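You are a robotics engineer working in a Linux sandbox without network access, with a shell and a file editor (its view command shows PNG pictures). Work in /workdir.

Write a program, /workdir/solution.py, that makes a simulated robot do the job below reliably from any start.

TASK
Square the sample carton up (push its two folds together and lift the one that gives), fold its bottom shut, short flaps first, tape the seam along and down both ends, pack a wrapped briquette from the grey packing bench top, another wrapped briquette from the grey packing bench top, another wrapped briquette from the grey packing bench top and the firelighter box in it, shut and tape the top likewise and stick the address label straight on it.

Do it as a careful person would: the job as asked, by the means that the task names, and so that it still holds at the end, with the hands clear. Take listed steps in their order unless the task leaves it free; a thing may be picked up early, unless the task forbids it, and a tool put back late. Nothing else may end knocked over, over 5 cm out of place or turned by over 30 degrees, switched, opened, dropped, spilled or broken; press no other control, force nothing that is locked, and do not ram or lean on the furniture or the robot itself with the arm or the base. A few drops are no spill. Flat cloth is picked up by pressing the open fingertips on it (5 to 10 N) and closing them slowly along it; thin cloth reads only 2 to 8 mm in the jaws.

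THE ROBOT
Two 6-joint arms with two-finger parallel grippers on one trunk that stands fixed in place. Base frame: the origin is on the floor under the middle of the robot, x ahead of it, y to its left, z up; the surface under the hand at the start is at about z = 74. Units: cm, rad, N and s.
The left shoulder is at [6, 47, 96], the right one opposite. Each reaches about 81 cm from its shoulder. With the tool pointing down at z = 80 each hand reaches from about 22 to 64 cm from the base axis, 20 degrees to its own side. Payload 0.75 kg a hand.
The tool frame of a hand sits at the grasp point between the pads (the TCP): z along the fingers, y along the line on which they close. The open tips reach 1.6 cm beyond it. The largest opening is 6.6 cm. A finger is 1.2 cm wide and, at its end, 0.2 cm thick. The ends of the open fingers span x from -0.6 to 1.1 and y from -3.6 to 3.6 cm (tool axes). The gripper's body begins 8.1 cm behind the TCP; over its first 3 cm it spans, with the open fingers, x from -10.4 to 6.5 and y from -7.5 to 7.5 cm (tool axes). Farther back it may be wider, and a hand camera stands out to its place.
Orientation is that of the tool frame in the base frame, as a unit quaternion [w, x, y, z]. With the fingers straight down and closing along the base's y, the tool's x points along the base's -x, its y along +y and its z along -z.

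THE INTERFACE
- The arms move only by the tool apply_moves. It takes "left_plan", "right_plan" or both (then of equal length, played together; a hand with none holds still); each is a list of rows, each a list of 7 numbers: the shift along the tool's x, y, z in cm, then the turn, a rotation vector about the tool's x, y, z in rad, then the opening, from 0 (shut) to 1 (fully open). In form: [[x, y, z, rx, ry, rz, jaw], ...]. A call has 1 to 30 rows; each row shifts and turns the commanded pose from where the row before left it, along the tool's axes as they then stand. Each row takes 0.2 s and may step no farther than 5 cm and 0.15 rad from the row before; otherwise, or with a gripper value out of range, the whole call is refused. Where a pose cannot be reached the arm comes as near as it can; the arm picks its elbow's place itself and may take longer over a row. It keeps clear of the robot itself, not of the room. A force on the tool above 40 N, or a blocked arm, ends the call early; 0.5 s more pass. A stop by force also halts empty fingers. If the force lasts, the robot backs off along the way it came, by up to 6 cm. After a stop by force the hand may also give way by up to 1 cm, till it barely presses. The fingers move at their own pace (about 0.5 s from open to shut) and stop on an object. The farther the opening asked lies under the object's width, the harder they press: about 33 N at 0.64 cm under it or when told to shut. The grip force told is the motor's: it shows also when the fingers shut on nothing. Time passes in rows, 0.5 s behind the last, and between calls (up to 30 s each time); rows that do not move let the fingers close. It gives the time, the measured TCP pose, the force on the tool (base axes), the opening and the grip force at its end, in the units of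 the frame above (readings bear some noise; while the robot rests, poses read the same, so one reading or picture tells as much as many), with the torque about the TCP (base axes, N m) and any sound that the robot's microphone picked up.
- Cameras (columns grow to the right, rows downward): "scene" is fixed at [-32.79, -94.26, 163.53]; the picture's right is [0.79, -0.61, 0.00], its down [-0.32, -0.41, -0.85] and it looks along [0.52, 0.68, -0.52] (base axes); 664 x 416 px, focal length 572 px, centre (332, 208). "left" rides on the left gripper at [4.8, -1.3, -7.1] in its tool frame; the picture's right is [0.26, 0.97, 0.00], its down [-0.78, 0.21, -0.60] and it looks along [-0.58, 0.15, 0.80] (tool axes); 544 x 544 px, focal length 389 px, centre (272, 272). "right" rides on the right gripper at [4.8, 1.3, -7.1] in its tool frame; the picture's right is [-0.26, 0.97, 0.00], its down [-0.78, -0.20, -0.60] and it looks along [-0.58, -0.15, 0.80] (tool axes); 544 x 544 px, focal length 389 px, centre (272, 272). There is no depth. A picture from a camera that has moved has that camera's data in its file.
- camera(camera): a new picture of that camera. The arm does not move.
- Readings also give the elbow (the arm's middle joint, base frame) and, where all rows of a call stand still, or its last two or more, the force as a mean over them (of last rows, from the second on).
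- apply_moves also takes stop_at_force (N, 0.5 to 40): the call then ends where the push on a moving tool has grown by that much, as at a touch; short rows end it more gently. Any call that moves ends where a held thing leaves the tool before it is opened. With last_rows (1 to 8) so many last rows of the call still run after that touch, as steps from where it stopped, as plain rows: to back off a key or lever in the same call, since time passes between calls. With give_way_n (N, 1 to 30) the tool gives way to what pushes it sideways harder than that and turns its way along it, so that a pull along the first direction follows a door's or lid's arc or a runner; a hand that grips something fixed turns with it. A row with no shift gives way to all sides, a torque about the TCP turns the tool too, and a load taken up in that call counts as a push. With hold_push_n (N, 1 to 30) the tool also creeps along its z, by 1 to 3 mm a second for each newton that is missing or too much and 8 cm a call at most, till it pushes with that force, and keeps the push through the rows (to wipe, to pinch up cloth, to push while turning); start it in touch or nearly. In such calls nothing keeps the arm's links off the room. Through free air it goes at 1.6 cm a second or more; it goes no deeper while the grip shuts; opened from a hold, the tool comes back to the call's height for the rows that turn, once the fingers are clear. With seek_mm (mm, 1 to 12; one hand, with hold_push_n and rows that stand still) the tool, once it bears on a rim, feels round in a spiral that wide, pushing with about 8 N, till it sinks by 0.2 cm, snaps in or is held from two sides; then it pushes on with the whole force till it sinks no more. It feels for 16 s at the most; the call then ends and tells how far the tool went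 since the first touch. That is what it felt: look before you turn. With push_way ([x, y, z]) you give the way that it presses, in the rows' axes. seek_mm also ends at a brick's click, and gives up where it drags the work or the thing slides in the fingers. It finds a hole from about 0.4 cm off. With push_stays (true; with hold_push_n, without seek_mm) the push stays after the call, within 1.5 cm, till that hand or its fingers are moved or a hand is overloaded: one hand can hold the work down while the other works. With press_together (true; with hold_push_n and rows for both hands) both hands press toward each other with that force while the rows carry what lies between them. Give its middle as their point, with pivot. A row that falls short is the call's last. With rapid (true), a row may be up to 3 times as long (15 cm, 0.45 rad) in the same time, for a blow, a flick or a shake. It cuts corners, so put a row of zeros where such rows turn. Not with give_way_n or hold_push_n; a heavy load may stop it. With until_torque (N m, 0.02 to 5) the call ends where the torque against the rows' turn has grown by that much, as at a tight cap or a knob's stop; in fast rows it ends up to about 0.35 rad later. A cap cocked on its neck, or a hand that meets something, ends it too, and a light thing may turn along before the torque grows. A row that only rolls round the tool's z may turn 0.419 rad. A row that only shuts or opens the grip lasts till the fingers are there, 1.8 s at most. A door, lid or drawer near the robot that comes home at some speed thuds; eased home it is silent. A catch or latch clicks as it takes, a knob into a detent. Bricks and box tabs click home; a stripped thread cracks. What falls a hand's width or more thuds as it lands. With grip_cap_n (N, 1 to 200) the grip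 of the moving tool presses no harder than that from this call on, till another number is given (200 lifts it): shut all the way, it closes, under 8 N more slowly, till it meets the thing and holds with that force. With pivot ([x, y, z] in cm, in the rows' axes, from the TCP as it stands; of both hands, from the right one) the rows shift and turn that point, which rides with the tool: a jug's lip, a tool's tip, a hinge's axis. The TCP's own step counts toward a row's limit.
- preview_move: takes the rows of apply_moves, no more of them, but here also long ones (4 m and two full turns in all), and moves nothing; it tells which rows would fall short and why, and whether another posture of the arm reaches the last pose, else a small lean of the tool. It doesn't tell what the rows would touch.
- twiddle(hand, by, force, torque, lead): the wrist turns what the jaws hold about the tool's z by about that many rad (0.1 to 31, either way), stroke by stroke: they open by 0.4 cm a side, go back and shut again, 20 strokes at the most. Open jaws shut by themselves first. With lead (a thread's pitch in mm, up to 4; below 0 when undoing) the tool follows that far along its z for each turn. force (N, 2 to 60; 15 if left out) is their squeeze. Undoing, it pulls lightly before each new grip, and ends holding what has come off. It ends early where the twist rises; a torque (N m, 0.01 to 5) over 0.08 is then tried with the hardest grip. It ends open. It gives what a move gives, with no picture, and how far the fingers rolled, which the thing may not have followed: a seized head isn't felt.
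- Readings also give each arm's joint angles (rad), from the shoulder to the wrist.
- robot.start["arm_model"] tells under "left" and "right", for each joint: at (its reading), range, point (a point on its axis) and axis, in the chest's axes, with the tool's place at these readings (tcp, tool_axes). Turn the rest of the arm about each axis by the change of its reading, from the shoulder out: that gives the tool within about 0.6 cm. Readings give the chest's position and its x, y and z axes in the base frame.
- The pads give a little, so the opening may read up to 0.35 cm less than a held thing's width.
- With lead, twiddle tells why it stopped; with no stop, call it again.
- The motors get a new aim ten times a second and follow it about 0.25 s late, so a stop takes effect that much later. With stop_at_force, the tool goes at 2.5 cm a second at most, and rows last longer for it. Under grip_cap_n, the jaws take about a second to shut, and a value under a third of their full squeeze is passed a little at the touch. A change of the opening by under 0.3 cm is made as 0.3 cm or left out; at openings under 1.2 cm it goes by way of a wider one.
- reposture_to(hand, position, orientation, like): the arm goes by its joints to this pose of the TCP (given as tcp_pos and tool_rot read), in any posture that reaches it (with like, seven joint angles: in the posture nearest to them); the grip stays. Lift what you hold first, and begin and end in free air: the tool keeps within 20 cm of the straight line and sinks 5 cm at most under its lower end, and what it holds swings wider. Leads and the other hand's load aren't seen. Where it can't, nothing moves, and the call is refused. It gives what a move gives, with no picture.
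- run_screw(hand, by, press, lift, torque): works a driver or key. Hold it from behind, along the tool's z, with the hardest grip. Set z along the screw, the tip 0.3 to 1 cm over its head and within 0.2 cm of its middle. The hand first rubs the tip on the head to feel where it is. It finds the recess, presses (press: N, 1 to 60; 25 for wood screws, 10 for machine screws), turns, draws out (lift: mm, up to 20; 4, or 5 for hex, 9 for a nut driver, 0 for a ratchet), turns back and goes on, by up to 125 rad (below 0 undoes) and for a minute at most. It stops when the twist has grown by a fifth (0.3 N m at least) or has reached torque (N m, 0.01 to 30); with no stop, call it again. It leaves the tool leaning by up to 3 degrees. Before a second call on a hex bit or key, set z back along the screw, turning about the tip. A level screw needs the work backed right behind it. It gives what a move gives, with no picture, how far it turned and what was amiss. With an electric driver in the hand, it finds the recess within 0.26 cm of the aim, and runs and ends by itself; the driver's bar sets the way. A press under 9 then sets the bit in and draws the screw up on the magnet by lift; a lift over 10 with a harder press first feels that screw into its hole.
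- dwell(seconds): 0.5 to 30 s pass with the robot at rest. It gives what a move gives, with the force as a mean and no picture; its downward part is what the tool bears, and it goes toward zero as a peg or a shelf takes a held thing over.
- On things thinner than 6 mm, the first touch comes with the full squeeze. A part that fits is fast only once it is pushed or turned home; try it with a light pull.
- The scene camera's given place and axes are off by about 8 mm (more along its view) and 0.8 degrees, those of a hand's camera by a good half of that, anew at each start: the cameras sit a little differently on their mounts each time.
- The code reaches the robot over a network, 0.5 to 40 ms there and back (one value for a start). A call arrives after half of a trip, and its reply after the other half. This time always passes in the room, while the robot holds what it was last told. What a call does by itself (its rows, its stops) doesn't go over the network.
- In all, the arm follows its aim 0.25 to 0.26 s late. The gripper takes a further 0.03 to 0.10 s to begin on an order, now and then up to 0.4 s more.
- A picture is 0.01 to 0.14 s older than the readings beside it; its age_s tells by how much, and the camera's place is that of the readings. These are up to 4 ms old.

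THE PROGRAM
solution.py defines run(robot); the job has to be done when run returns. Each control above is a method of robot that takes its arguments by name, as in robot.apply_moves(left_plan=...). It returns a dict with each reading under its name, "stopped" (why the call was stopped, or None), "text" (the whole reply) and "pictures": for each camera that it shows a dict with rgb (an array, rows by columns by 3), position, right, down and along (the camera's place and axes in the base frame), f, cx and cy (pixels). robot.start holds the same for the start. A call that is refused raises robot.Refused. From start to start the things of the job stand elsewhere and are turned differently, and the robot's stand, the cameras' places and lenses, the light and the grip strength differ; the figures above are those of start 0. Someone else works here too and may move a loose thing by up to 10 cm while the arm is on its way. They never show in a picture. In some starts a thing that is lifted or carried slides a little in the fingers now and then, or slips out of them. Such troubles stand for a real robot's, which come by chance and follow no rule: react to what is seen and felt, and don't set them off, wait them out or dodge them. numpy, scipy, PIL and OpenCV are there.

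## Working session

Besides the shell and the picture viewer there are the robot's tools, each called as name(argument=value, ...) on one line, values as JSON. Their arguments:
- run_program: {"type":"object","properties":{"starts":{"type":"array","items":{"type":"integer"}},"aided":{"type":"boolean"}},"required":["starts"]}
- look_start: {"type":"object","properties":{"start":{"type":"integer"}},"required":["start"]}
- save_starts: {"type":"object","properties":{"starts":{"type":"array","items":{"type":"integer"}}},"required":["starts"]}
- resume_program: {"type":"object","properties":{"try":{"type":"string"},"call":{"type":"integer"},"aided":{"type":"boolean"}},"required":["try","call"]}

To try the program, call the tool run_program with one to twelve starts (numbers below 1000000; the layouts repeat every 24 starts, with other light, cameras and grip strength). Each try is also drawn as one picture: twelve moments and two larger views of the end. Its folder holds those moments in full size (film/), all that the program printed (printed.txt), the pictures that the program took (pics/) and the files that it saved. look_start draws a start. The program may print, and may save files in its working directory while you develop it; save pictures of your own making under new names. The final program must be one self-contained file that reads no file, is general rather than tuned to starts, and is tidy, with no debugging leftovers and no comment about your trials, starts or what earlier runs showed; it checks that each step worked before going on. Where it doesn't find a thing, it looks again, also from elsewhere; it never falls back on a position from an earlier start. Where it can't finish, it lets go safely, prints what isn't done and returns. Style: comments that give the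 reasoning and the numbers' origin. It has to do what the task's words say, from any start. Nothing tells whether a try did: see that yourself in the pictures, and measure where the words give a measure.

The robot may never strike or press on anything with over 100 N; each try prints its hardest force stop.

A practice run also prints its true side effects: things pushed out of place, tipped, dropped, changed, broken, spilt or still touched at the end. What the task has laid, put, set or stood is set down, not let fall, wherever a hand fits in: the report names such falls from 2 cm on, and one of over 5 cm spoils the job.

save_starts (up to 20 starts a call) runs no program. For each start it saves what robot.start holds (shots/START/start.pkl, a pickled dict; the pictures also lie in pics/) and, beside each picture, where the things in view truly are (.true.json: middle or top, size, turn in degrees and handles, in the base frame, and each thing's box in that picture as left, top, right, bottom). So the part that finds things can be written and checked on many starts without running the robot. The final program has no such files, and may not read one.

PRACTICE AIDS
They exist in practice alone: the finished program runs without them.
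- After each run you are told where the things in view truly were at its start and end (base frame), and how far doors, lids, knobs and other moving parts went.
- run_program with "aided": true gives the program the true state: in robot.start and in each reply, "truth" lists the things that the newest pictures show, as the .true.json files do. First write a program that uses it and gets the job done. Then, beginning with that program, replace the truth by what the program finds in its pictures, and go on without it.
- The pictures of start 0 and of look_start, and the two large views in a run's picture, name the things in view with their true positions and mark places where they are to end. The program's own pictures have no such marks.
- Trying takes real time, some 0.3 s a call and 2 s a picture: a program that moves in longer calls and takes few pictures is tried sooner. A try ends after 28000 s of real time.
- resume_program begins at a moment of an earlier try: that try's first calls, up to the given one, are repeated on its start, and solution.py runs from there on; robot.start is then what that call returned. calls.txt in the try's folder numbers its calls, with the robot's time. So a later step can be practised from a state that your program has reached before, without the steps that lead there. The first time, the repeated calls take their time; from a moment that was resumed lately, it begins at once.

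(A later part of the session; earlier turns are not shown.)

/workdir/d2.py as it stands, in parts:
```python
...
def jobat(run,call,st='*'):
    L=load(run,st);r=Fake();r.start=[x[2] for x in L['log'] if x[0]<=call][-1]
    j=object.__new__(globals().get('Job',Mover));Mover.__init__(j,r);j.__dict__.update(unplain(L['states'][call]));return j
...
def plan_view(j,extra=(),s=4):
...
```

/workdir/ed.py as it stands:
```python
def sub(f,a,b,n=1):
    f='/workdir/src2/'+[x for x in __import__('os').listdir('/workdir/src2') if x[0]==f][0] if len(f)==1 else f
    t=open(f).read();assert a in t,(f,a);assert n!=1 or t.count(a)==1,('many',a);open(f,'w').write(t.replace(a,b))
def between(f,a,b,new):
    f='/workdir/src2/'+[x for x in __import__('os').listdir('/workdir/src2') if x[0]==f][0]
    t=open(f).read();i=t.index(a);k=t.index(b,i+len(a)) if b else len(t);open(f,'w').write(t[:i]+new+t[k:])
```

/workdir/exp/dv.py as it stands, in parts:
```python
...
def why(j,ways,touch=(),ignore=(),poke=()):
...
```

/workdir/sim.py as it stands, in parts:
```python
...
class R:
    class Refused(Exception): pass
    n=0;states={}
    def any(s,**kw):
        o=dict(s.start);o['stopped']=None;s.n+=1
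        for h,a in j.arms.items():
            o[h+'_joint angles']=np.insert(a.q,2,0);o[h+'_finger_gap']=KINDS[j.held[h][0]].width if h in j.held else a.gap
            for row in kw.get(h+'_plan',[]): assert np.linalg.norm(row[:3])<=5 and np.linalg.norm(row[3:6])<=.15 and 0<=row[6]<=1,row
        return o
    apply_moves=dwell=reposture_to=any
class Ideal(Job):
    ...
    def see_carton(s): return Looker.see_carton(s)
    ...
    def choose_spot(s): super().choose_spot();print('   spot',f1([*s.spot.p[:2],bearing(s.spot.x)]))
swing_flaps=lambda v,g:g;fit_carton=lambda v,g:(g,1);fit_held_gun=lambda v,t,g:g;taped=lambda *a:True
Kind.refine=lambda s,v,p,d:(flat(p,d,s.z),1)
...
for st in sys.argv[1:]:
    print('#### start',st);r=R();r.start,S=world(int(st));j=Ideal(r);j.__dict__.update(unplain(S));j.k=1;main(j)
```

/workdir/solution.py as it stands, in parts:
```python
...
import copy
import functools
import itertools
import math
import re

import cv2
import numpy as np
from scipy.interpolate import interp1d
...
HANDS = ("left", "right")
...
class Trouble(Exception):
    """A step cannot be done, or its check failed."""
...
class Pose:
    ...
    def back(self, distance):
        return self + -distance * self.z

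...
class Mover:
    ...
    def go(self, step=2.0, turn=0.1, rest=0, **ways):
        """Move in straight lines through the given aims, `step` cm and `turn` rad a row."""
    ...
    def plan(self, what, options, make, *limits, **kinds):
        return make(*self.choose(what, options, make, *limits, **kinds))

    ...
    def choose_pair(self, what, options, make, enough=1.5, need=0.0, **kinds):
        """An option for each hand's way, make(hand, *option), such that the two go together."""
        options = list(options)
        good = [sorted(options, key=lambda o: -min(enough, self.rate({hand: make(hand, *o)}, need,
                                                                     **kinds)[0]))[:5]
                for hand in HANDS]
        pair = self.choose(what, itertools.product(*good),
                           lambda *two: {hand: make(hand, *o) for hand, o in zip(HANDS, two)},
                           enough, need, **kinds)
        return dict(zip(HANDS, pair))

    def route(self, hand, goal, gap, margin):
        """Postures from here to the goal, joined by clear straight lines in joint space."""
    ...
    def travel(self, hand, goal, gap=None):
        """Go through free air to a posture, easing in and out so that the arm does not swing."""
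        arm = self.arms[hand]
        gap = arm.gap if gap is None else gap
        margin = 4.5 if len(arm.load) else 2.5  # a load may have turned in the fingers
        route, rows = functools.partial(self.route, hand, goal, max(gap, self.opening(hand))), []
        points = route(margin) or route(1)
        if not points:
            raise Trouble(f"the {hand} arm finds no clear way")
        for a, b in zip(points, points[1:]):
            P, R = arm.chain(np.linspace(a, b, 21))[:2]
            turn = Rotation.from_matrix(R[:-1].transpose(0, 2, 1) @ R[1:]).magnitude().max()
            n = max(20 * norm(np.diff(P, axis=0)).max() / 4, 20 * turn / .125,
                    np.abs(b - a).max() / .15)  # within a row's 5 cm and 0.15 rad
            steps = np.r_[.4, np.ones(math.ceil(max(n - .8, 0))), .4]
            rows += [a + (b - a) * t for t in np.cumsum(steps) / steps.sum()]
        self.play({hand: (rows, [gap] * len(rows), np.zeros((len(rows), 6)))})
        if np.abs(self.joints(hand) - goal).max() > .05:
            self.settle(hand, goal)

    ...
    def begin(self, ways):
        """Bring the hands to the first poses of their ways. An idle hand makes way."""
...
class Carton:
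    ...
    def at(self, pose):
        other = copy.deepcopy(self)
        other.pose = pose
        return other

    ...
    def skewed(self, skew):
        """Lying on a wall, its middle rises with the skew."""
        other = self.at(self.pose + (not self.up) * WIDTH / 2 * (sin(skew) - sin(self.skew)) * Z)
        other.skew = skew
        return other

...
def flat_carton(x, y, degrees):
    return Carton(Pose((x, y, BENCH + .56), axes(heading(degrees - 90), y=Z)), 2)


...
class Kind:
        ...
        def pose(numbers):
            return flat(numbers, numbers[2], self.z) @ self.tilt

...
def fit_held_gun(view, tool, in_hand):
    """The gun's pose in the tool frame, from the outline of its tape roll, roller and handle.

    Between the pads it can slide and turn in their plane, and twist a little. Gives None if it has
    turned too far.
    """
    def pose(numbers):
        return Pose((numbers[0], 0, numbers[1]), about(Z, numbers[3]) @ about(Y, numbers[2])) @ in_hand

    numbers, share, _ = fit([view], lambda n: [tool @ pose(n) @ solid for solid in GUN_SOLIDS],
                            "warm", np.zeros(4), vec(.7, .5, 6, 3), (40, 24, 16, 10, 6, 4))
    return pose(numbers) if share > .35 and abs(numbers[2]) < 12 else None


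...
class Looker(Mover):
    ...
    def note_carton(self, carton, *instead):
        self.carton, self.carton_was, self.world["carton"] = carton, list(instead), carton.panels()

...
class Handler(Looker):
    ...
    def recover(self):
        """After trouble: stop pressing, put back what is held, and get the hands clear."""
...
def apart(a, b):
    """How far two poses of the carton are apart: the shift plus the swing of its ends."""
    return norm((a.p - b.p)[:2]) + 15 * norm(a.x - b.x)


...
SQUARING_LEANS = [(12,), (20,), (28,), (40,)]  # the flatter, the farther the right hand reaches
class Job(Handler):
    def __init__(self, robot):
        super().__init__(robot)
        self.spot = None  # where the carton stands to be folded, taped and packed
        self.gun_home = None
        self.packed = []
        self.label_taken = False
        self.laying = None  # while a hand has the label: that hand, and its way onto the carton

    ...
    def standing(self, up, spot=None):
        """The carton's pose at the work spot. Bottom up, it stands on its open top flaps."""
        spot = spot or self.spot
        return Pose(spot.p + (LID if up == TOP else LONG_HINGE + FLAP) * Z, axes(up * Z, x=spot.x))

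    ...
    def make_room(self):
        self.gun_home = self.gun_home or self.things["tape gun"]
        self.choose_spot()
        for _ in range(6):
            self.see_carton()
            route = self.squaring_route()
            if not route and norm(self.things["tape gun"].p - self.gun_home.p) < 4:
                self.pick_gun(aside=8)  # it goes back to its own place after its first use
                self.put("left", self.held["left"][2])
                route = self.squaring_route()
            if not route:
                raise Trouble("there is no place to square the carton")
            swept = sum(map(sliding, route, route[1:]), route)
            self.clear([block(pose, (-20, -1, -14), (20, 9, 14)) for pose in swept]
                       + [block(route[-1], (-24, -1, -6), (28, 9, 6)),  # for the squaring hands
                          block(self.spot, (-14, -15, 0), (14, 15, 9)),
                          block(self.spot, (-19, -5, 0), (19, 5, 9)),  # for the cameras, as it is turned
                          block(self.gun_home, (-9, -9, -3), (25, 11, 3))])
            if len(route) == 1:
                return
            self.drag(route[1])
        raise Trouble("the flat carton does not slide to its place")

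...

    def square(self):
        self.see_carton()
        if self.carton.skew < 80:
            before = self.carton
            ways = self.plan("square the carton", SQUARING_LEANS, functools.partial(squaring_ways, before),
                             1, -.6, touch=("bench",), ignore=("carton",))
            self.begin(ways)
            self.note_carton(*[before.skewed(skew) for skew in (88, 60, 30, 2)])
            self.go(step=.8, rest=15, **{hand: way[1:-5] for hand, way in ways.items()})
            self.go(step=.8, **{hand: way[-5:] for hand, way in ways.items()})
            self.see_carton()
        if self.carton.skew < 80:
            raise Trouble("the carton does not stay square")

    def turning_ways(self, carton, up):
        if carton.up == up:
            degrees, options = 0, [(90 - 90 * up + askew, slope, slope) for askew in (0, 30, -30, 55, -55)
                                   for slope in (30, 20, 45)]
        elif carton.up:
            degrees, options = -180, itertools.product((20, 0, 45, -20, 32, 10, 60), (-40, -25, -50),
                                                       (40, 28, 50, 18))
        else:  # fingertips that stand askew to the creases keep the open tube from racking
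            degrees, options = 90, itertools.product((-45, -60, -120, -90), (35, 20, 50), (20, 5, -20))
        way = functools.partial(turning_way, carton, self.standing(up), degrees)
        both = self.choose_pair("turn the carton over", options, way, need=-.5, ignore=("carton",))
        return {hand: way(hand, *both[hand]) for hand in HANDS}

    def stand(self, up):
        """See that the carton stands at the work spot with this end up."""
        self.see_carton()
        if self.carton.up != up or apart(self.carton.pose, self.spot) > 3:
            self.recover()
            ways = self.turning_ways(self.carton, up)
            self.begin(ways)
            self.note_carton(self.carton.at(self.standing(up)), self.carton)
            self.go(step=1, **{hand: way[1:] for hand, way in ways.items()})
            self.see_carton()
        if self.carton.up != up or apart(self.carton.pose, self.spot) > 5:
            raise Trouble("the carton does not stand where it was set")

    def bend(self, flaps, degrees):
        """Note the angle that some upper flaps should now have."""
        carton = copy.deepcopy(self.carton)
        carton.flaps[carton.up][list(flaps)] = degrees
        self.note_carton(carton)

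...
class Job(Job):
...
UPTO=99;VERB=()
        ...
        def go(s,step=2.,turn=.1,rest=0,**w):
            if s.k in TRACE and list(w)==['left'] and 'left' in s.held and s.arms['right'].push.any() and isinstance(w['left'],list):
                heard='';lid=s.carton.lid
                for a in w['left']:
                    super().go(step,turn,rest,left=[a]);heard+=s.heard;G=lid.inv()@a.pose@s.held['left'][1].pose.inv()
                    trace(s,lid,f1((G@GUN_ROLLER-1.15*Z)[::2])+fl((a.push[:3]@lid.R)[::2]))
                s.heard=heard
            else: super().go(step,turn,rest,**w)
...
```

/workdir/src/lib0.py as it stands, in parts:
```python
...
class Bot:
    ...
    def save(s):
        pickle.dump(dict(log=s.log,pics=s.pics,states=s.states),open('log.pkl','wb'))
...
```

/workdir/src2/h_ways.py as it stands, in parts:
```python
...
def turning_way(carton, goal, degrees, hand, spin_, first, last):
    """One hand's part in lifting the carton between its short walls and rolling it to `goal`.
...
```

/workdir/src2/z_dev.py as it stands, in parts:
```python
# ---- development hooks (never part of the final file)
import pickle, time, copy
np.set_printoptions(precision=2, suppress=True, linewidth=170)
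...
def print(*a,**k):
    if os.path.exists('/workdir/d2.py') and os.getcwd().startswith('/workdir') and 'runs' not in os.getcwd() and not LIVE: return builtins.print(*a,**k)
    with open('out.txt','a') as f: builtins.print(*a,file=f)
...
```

```bash
cd /workdir && cat > tmp/e.py <<'E'
from ed import *
between('j','''    def square(self):''','''    def bend(self''','''    def square(self):
        self.see_carton()
        if 50 < self.carton.skew < 80 and apart(self.carton.pose, self.squaring_place) > 4:
            # It has sprung out of the hands, and is open enough to be lifted back.
            self.carry(self.squaring_place + (self.carton.pose.p - self.squaring_place.p) * Z)
        if self.carton.skew < 80:
            before = self.carton
            ways = self.plan("square the carton", SQUARING_LEANS, partial(squaring_ways, before),
                             1, -.6, touch=("bench",), ignore=("carton",))
            self.begin(ways)
            self.note_carton(*[before.skewed(skew) for skew in (88, 60, 30, 2)])
            # Three seconds at the stop let the creases set.
            self.go(step=.8, rest=15, **{hand: way[1:-5] for hand, way in ways.items()})
            self.go(step=.8, **{hand: way[-5:] for hand, way in ways.items()})
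            self.see_carton()
        if self.carton.skew < 80:
            raise Trouble("the carton does not stay square")

    def carry(self, goal):
        """Lift the carton between both hands, and set it down in another pose."""
        carton, up = self.carton, round(goal.z[2])
        if carton.up == up:
            degrees = 0
            options = [(90 * up - 90 + askew, slope, slope)
                       for askew in ((0, 30, -30, 55, -55) if up else (45, -45, 30, -30, 0))
                       for slope in (30, 20, 45)]
        elif carton.up:
            degrees = -180
            options = product((20, 0, 45, -20, 32, 10, 60), (-40, -25, -50), (40, 28, 50, 18))
        else:  # fingertips that stand askew to the creases keep the open tube from racking
            degrees = 90
            options = product((-45, -60, -120, -90), (35, 20, 50), (20, 5, -20))
        way = partial(turning_way, carton, goal, degrees)
        hows = self.choose_pair("lift the carton", options, way, need=-.5, ignore=("carton",))
        ways = {hand: way(hand, *hows[hand]) for hand in HANDS}
        self.begin(ways)
        self.note_carton(carton.at(goal), carton)
        self.go(step=1, **{hand: way[1:] for hand, way in ways.items()})
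        self.see_carton()

    def stand(self, up):
        """See that the carton stands at the work spot with this end up."""
        self.see_carton()
        if self.carton.up != up or apart(self.carton.pose, self.spot) > 3:
            self.recover()
            self.carry(self.standing(up))
        if self.carton.up != up or apart(self.carton.pose, self.spot) > 5:
            raise Trouble("the carton does not stand where it was set")

''')
sub('j','''            if len(route) == 1:
                return
''','''            if len(route) == 1:
                self.squaring_place = route[0]
                return
''')
sub('j','''        self.spot = None  # where''','''        self.squaring_place = None
        self.spot = None  # where''')
sub('f','abs(numbers[2]) < 12','abs(numbers[2]) < 8')
sub('a','''import functools
import itertools
import math
import re
''','''import math
import re
from functools import partial
from itertools import islice, product
''')
E
PYTHONPATH=. python3 tmp/e.py
sed -i 's/itertools\.//g; s/functools\.//g' src2/[b-j]*.py
sed -i 's/^import pickle, time, copy/import pickle, time, copy, itertools, functools/' src2/z_dev.py
python3 - <<'E'
s=open('sim.py').read()
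s=s.replace("taped=lambda *a:True","taped=lambda *a:True;shows_tape=lambda *a:0")
s=s.replace("o=dict(s.start);o['stopped']=None;s.n+=1","o=dict(s.start);o['stopped']=None;s.n+=1;o['left_gripper_force']=33-11*(int(st)%2);s.h=hash((s.h,repr([np.round(np.array(v)+1e-9,3).tolist() for v in kw.values() if not isinstance(v,str)])))")
s=s.replace("n=0;states={}","n=0;states={};h=0")
s=s.replace("j.k=1;main(j)","j.k=1;main(j);print('END hash',r.h%10**6)")
open('sim.py','w').write(s)
E
sed -i '1s/^/export PYTHONHASHSEED=0; /' simall
cat > exp/o.py <<'E'
ATTEMPTS=3;UPTO=4
_m=main
def main(j):
    j.loud=2;j.squaring_place=flat_carton(36.1,18.8,88).pose;_m(j)
E
./m 99:171 114; cp solution.py tmp/sol171.py; echo 'ATTEMPTS=4' > exp/o.py
bash simall | grep -E "####|FAIL|END|NO ROOM|Error" | paste -sd' ' | sed 's/####/\n/g' | tee tmp/base.txt | cut -c1-250
```

```text
 start 24   NO ROOM turn the carton [(15, 5, 10, 0), (15, -5, 40, 90)]  l/21: carton r14 s7 0.9; r/21: joint1 r2 -0.2; carton r11 s7 0.2;   NO ROOM turn the carton [(15, 5, 10, 0), (15, -5, 40, 90)]  l/17: r/17: joint1 r2 -0.2; carton r8 s7 0.2; END 
 start 25 END 598 135.8 END hash 538513 
 start 26 END 597 136.8 END hash 520194 
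 start 27 END 600 125.5 END hash 520346 
 start 28 END 590 131.8 END hash 450641 
 start 53 END 598 122.7 END hash 528011 
 start 30 END 598 141.3 END hash 35779 
 start 31 END 607 114.9 END hash 482842 
 start 56 END 602 124.9 END hash 881856 
 start 33 END 600 136.6 END hash 789458 
 start 58 END 593 137.0 END hash 125528 
 start 59 END 590 125.9 END hash 934960 
 start 60 END 611 117.2 END hash 769318 
 start 61 END 593 145.7 END hash 974569 
 start 39 END 588 127.0 END hash 205547 
 start 64 END 598 117.4 END hash 877952 
 start 65 END 590 129.4 END hash 824330 
 start 67 END 594 130.9 END hash 388728 
 start 44 END 601 140.3 END hash 965588 
 start 69 END 600 122.7 END hash 222684 
 start 70 END 592 127.8 END hash 796590 
 start 71 END 603 124.5 END hash 279044 
 start 86 END 590 123.6 END hash 734790 
 start 90 END 590 125.6 END hash 191805 
 start 105 END 600 122.1 END hash 696705
```

resume_program(try="099_start171", call=114, aided=true)

```text
start 171: the program ran to its end; ended at 269 s after 28 calls; force stops 1, the hardest at 40 N; side effects: none; picture: runs/102_start171/film.png
truly, at the start (base frame, cm): wrapped briquette middle [29.9, -13.8, 75.9], turned -15.0 degrees; sample carton inside top [34.6, 29.6, 81.8], turned -78.0 degrees; wrapped briquette middle [27.6, -25.0, 75.9], turned -136.0 degrees; wrapped briquette middle [26.5, -3.2, 75.9], turned -23.0 degrees; firelighter box middle [40.0, -24.5, 75.5], turned -141.0 degrees; address label middle [47.0, -10.4, 81.5], turned -53.0 degrees; sample carton front bottom flap middle [30.3, 28.6, 74.2], turned to 0.0 degrees (shut 90.0, open 0.0); sample carton back bottom flap middle [33.5, 14.0, 75.1], turned to 0.0 degrees (shut 90.0, open 0.0); sample carton left bottom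 flap middle [29.9, 32.1, 74.8], turned to 0.0 degrees (shut 90.0, open 0.0); sample carton back wall middle [42.2, 15.9, 75.1], turned to 178.0 degrees (shut 90.0, open 0.0); sample carton left wall middle [38.2, 34.0, 74.8], turned to 2.0 degrees (shut 90.0, open 0.0); sample carton right bottom flap middle [34.6, 10.6, 74.4], turned to -0.0 degrees (shut 90.0, open 0.0); sample carton left top flap middle [46.5, 35.8, 74.8], turned to 0.0 degrees (shut 90.0, open 0.0); sample carton front top flap middle [47.6, 32.5, 74.2], turned to 0.0 degrees (shut 90.0, open 0.0); sample carton back top flap middle [50.8, 17.8, 75.1], turned to 0.0 degrees (shut 90.0, open 0.0); label feeder middle [49.1, -8.8, 77.7], turned -53.0 degrees
truly, at the end (base frame, cm): sample carton middle [40.7, 15.8, 74.2], turned -60.0 degrees; wrapped briquette middle [30.0, -33.7, 75.9], turned 30.0 degrees; sample carton inside top [36.8, 13.5, 81.8], turned -60.0 degrees; wrapped briquette middle [27.6, -25.0, 75.9], turned -136.0 degrees; wrapped briquette middle [29.9, -13.8, 75.9], turned -15.0 degrees; firelighter box middle [40.0, -24.5, 75.5], turned -141.0 degrees; address label middle [47.0, -10.4, 81.5], turned -53.0 degrees; sample carton left top flap middle [43.8, 27.3, 81.4], turned to 0.1 degrees (shut 90.0, open 0.0); sample carton left wall middle [36.4, 23.1, 81.4], turned to 68.9 degrees (shut 90.0, open 0.0); sample carton left bottom flap middle [29.1, 18.9, 81.4], turned to 0.1 degrees (shut 90.0, open 0.0); red tape gun middle [38.7, 53.1, 76.9], turned 11.0 degrees; sample carton back top flap middle [51.0, 15.5, 88.5], turned to 0.1 degrees (shut 90.0, open 0.0); sample carton back wall middle [43.3, 11.1, 88.5], turned to 111.1 degrees (shut 90.0, open 0.0); grate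 middle [39.0, -53.2, 74.8], turned 0.0 degrees; narrow clay tile middle [51.9, -55.5, 79.0], turned -90.0 degrees; sample carton back bottom flap middle [35.6, 6.7, 88.5], turned to 0.1 degrees (shut 90.0, open 0.0)
truly, parts that move: sample carton front bottom flap turns from 90 (shut) to 0 (open) degrees: 0 at the start, 0 to 0.1 on the way, 0.1 at the end; sample carton back bottom flap turns from 90 (shut) to 0 (open) degrees: 0 at the start, 0 to 0.1 on the way, 0.1 at the end; sample carton left bottom flap turns from 90 (shut) to 0 (open) degrees: 0 at the start, 0 to 0.1 on the way, 0.1 at the end; sample carton back wall turns from 90 (shut) to 0 (open) degrees: 178 at the start, 49.9 to 178 on the way, 111.1 at the end; sample carton left wall turns from 90 (shut) to 0 (open) degrees: 2 at the start, 2 to 130.1 on the way, 68.9 at the end; sample carton right bottom flap turns from 90 (shut) to 0 (open) degrees: -0 at the start, -0 to -0 on the way, 0 at the end; sample carton left top flap turns from 90 (shut) to 0 (open) degrees: 0 at the start, 0 to 0.1 on the way, 0.1 at the end; sample carton front top flap turns from 90 (shut) to 0 (open) degrees: 0 at the start, 0 to 0.8 on the way, 0.8 at the end
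```

```bash
cd /workdir && grep -v reposture runs/102_*/out.txt | cut -c1-220
```

```text
== 2 square the carton @114 t=231.5
  #120 carton [41.8 13.1 119.5] 69 [0 0 0 0] sh 0.80 err [-0.2 -0.3 -0.0 -0.4] true 69 [1 0 0 0]
  NO ROOM lift the carton [(-45, 30, 30), (-120, 45, 45)]  l/20: r/20: wrist -0.1; label r0 s2 -1.7;
  !! #120  < wrapped square carry choose_pair choose choose>
Trying to square the carton: there is no room to lift the carton.
  #128 carton [41.8 13.2 119.2] 69 [0 0 0 0] sh 0.77 err [-0.2 -0.2 -0.0 -0.6] true 69 [nan 0 0 0]
  NO ROOM lift the carton [(-45, 30, 30), (-120, 45, 45)]  l/19: r/19: wrist -0.1; label r0 s2 -1.6;
  !! #128  < wrapped square carry choose_pair choose choose>
Trying to square the carton: there is no room to lift the carton.
  #136 carton [41.7 13.2 118.8] 70 [0 0 0 0] sh 0.73 err [-0.3 -0.2 -0.0 -1.1] true 69 [nan 0 0 nan]
  NO ROOM lift the carton [(-45, 30, 30), (-120, 45, 45)]  l/20: r/20: wrist -0.1; label r0 s2 -1.5;
  !! #136  < wrapped square carry choose_pair choose choose>
Trying to square the carton: there is no room to lift the carton.
GAVE UP
END 142 268.7
```

```bash
cd /workdir && cat > tmp/g2.py <<'E'
exec(open('/workdir/d2.py').read())
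j=jobat(102,121,171);c=j.carton;g=flat_carton(36.1,18.8,88).pose;g=g+(c.pose.p-g.p)*Z
for a in (0,20,-20,45,-45,60,-60,75,-75):
    for s in (30,50): print(a,s,why(j,{'right':turning_way(c,g,0,'right',a-90,s,s)},ignore=('carton',)))
Image.fromarray(plan_view(j)).save('tmp/a.png')
E
./py tmp/g2.py
```

```text
0 30  r/20: joint2 r0 -5.9; label r0 s26 -1.4;
0 50  r/20: joint2 r0 -5.9; label r0 s1 0.6;
20 30  r/19: joint2 r0 -5.9; label r0 s10 -1.0;
20 50  r/20: joint2 r0 -5.9; label r1 s8 -0.7;
-20 30  r/20: label r0 s26 -1.9;
-20 50  r/19: label r0 s2 -0.6;
45 30  r/20: joint2 r0 -5.9; label r0 s10 -3.1;
45 50  r/19: joint2 r0 -5.9; label r0 s8 -2.3;
-45 30  r/20: label r0 s4 -3.9;
-45 50  r/20: wrist 0.6; label r1 s4 -2.5;
60 30  r/19: joint2 r0 -5.9; label r0 s12 -3.7;
60 50  r/19: joint2 r0 -5.9; label r0 s10 -2.7;
-60 30  r/20: label r0 s17 -5.0;
-60 50  r/20: label r0 s4 -3.8;
75 30  r/20: joint1 r0 -6.3; bench r14 s12 0.8; label r0 s12 -4.9;
75 50  r/19: joint1 r13 -6.4; wrist -13.2; label r0 s12 -3.8;
-75 30  r/20: bench r0 s17 0.8; robot r19 s19 -0.2; label r7 s17 -5.0;
-75 50  r/19: robot r18 s25 -2.8; label r0 s17 -4.3;
```

View /workdir/tmp/a.png

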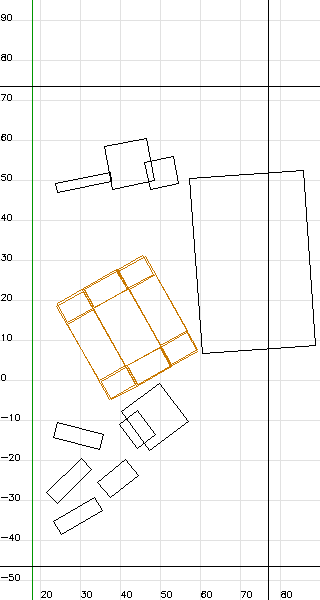

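```bash
cd /workdir; wc -l src2/*.py; cat exp/o.py; grep -n "def carry" -A45 src2/j_job.py
```

```text
   128 src2/a_geom.py
   179 src2/b_arm.py
   316 src2/c_bot.py
    72 src2/d_things.py
   202 src2/e_view.py
   266 src2/f_find.py
   153 src2/g_look.py
   205 src2/h_ways.py
   139 src2/i_hand.py
   702 src2/j_job.py
    71 src2/z_dev.py
  2433 total
ATTEMPTS=4
191:    def carry(self, goal):
192-        """Lift the carton between both hands, and set it down in another pose."""
193-        carton, up = self.carton, round(goal.z[2])
194-        if carton.up == up:
195-            degrees = 0
196-            options = [(90 * up - 90 + askew, slope, slope)
197-                       for askew in ((0, 30, -30, 55, -55) if up else (45, -45, 30, -30, 0))
198-                       for slope in (30, 20, 45)]
199-        elif carton.up:
200-            degrees = -180
201-            options = product((20, 0, 45, -20, 32, 10, 60), (-40, -25, -50), (40, 28, 50, 18))
202-        else:  # fingertips that stand askew to the creases keep the open tube from racking
203-            degrees = 90
204-            options = product((-45, -60, -120, -90), (35, 20, 50), (20, 5, -20))
205-        way = partial(turning_way, carton, goal, degrees)
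206-        hows = self.choose_pair("lift the carton", options, way, need=-.5, ignore=("carton",))
207-        ways = {hand: way(hand, *hows[hand]) for hand in HANDS}
208-        self.begin(ways)
209-        self.note_carton(carton.at(goal), carton)
210-        self.go(step=1, **{hand: way[1:] for hand, way in ways.items()})
211-        self.see_carton()
212-
213-    def stand(self, up):
214-        """See that the carton stands at the work spot with this end up."""
215-        self.see_carton()
216-        if self.carton.up != up or apart(self.carton.pose, self.spot) > 3:
217-            self.recover()
218-            self.carry(self.standing(up))
219-        if self.carton.up != up or apart(self.carton.pose, self.spot) > 5:
220-            raise Trouble("the carton does not stand where it was set")
221-
222-    def bend(self, flaps, degrees):
223-        """Note the angle that some upper flaps should now have."""
224-        carton = copy.deepcopy(self.carton)
225-        carton.flaps[carton.up][list(flaps)] = degrees
226-        self.note_carton(carton)
227-
228-    def fold_short(self, end):
229-        """Fold the short flaps in and crease them: if they spring back to under 79 degrees, their
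230-        sides bar the long flaps. Only a bend to 135 degrees, held for a while, or more does that."""
231-        def way(hand, *how):
232-            return short_flap_way(self.carton, 1 if hand == "left" else 3, *how)
233-
234-        self.stand(end)
235-        options = product((125, 117, 109, 102), (135, -135, 110, -110))
236-        hows = self.choose_pair("fold the short flaps", options, way, 1, -1, ignore=("carton",))
```

```bash
cd /workdir; sed -n 1,190p src2/j_job.py
```

```text
# ----------------------------------------------------------------------------------------------
# The job, step by step. Each step begins from what is seen, so that it can be tried again.
# ----------------------------------------------------------------------------------------------

def apart(a, b):
    """How far two poses of the carton are apart: the shift plus the swing of its ends."""
    return norm((a.p - b.p)[:2]) + 15 * norm(a.x - b.x)


def turns(start, goal):
    return norm(goal.x - start.x) > .05


def sliding(start, goal, count=9):
    """Poses along the carton's straight way over the bench."""
    turn = bearing(goal.x) - bearing(start.x)
    return [Pose(start.p + t * (goal.p - start.p), about(Z, t * turn) @ start.R)
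            for t in np.linspace(0, 1, count)]


ATTEMPTS = 5
SQUARING_LEANS = [(12,), (20,), (28,), (40,)]  # the flatter, the farther the right hand reaches


class Job(Handler):
    def __init__(self, robot):
        super().__init__(robot)
        self.squaring_place = None
        self.spot = None  # where the carton stands to be folded, taped and packed
        self.gun_home = None
        self.packed = []
        self.label_taken = False
        self.laying = None  # while a hand has the label: that hand, and its way onto the carton

    # -- making room

    def standing(self, up, spot=None):
        """The carton's pose at the work spot. Bottom up, it stands on its open top flaps."""
        spot = spot or self.spot
        return Pose(spot.p + (LID if up == TOP else LONG_HINGE + FLAP) * Z, axes(up * Z, x=spot.x))

    def choose_spot(self):
        """The work spot. At its best the seam points at the right shoulder, since that arm is stiff
        only lengthwise."""
        best, fixed = flat((37, 19), 63), self.boxes("carton", "robot", *GOODS)
        swing = vec(*product(range(-12, 13, 2), range(-14, 15, 2), (3, 7)))

        def worth(spot):
            plate = (spot @ (-28, 4.5, 0))[0] - PLATE  # where the gun's roll comes at the near end
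            reach = [most - norm((spot.p - self.arms[hand].shoulder)[:2])  # for folding the flaps
                     for hand, most in zip(HANDS, (44.5, 78.5))]
            return min(plate, *reach, box_distance(spot @ swing, fixed).min(), 3) - .02 * apart(spot, best)

        self.spot = max((flat((x, y), degrees) for x in range(max(34, int(self.front) + 10), 42)
                         for y in range(10, 29) for degrees in range(63, 73, 3)), key=worth)

    def flat_room(self, poses):
        """The room round the flat carton at each pose. It passes under the robot's plate."""
        points = vec(*product(np.linspace(-18.5, 18.5, 11), [0], np.linspace(-12.7, 12.7, 9)))
        return box_distance(np.array([pose @ points for pose in poses]),
                            self.boxes("carton", "robot", *GOODS)).min(1)

    def slides(self, start, goal):
        room = self.flat_room(sliding(start, goal))
        return room.min() > min(room[0] - .1, .8)

    def squaring_room(self, pose, beat):
        carton = self.carton.at(pose)
        room = box_distance(carton.skewed(90).points(), self.boxes("carton", *GOODS)).min() - .7
        if room > beat:
            most, how = self.roomiest(SQUARING_LEANS, partial(squaring_ways, carton), 1,
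                                      beat, touch=("bench",), ignore=("carton", *GOODS))
            room = min(room, most, 0 if how == SQUARING_LEANS[-1] else 9)  # that is a last resort
        return room

    def squaring_route(self):
        """Poses from where the flat carton lies to the nearest place where it can be squared."""
        now = self.carton.pose
        # From these bearings both hands can take it on from there.
        bearings = [b for b in (bearing(now.x), 67, 74, 81, 88) if 58 < b < 98]
        room = self.squaring_room(now, -1) if bearing(now.x) in bearings else -1
        most, best = (room + .9, [now]) if room > -.4 else (-.3, None)
        places = [flat_carton(*place).pose for place in product(
            range(max(33, int(self.front) + 9), 40), range(11, 35), bearings)]
        # Before it is turned it may be slid off what is in its way, into the right hand's reach.
        vias = [now] + [Pose((x, y, now.p[2]), now.R) for x in range(29, 45, 3) for y in range(14, 41, 3)]
        vias = [via for via in vias if norm((via @ (-15, 0, -10) - self.arms["right"].shoulder)[:2]) < 69]
        for place in sorted(places, key=lambda place: apart(place, now)):
            if most >= 1.3:
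                break
            if self.flat_room([place])[0] < .8 or (room := self.squaring_room(place, most)) <= most:
                continue
            for via in sorted(vias if turns(now, place) else [now],
                              key=lambda via: 2 * apart(via, now) + apart(via, place)):
                if self.slides(via, place) and self.slides(now, via):
                    most, best = room + .2, [now, place] if apart(via, now) < 1.5 else [now, via, place]
                    break
        return best

    def clear(self, keep_out):
        """Move the goods out of the given boxes."""
        for name in sorted(GOODS, key=lambda name: self.things[name].p[1]):
            spheres = KINDS[name].spheres
            if (box_distance(self.things[name] @ spheres[:, :3], keep_out) < spheres[:, 3]).any():
                self.see(name, self.nearer_hand(name))
                self.shift(name, self.places(name, self.things[name].p, keep_out))

    def drag(self, goal):
        """Slide the flat carton under the fingertips, as far as they get in one go.

        Turning it takes both hands, far apart.
        """
        now = self.carton.pose

        def way(hand, along, across, degrees, roll):
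            spot = along * self.arms[hand].side, .9, across
            points = [pose @ spot for pose in sliding(now, goal, 5)]
            how = bearing(points[2] - self.arms[hand].shoulder), degrees, roll
            pull = 3 * unit(points[-1] - points[0])  # against the bench's friction
            return [poke(points[0] + 4 * Z, *how), poke(points[0], *how), poke(points[0], *how, -8 * Z),
                    *[poke(p, *how, pull - 8 * Z) for p in points], poke(points[-1], *how, -8 * Z),
                    poke(points[-1], *how), poke(points[-1] + 4 * Z, *how)]

        def options(*alongs):
            return product(alongs, (0, -5, 5, -10, 10), (10, 25, 40), (0, 90, -90))

        try:
            if turns(now, goal):
                hows = self.choose_pair("turn the carton", options(15), way, .7, poke=("carton", "bench"))
                ways = {hand: way(hand, *hows[hand]) for hand in HANDS}
            else:
                ways = self.plan("slide the carton", options(0, 5), lambda *how: {"left": way("left", *how)},
                                 .7, poke=("carton", "bench"))
        except Trouble:
            if apart(now, goal) < 5:
                raise
            return self.drag(sliding(now, goal)[5])
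        self.begin(ways)
        self.note_carton(*map(self.carton.at, sliding(goal, now, 4)))
        self.go(step=.7, **{hand: way[1:-3] for hand, way in ways.items()})
        # The soft arms stop short; aiming beyond by as much again brings them there.
        self.go(step=.7, **{hand: [Aim(way[-4].pose + np.clip(self.lag(hand), -1, 1) * vec(1.5, 1.5, 0), 0,
                                       way[-4].push[:3])] * 3 + way[-3:] for hand, way in ways.items()})

    def make_room(self):
        self.gun_home = self.gun_home or self.things["tape gun"]
        self.choose_spot()
        for _ in range(6):
            self.see_carton()
            route = self.squaring_route()
            if not route and norm(self.things["tape gun"].p - self.gun_home.p) < 4:
                self.pick_gun(aside=8)  # it goes back to its own place after its first use
                self.put("left", self.held["left"][2])
                route = self.squaring_route()
            if not route:
                raise Trouble("there is no place to square the carton")
            swept = sum(map(sliding, route, route[1:]), route)
            self.clear([block(pose, (-20, -1, -14), (20, 9, 14)) for pose in swept]
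                       + [block(route[-1], (-24, -1, -6), (28, 9, 6)),  # for the squaring hands
                          block(self.spot, (-14, -15, 0), (14, 15, 9)),
                          block(self.spot, (-19, -5, 0), (19, 5, 9)),  # for the cameras, as it is turned
                          block(self.gun_home, (-9, -9, -3), (25, 11, 3))])
            if len(route) == 1:
                self.squaring_place = route[0]
                return
            self.drag(route[1])
        raise Trouble("the flat carton does not slide to its place")

    # -- the carton

    def square(self):
        self.see_carton()
        if 50 < self.carton.skew < 80 and apart(self.carton.pose, self.squaring_place) > 4:
            # It has sprung out of the hands, and is open enough to be lifted back.
            self.carry(self.squaring_place + (self.carton.pose.p - self.squaring_place.p) * Z)
        if self.carton.skew < 80:
            before = self.carton
            ways = self.plan("square the carton", SQUARING_LEANS, partial(squaring_ways, before),
                             1, -.6, touch=("bench",), ignore=("carton",))
            self.begin(ways)
            self.note_carton(*[before.skewed(skew) for skew in (88, 60, 30, 2)])
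            # Three seconds at the stop let the creases set.
            self.go(step=.8, rest=15, **{hand: way[1:-5] for hand, way in ways.items()})
            self.go(step=.8, **{hand: way[-5:] for hand, way in ways.items()})
            self.see_carton()
        if self.carton.skew < 80:
            raise Trouble("the carton does not stay square")
```

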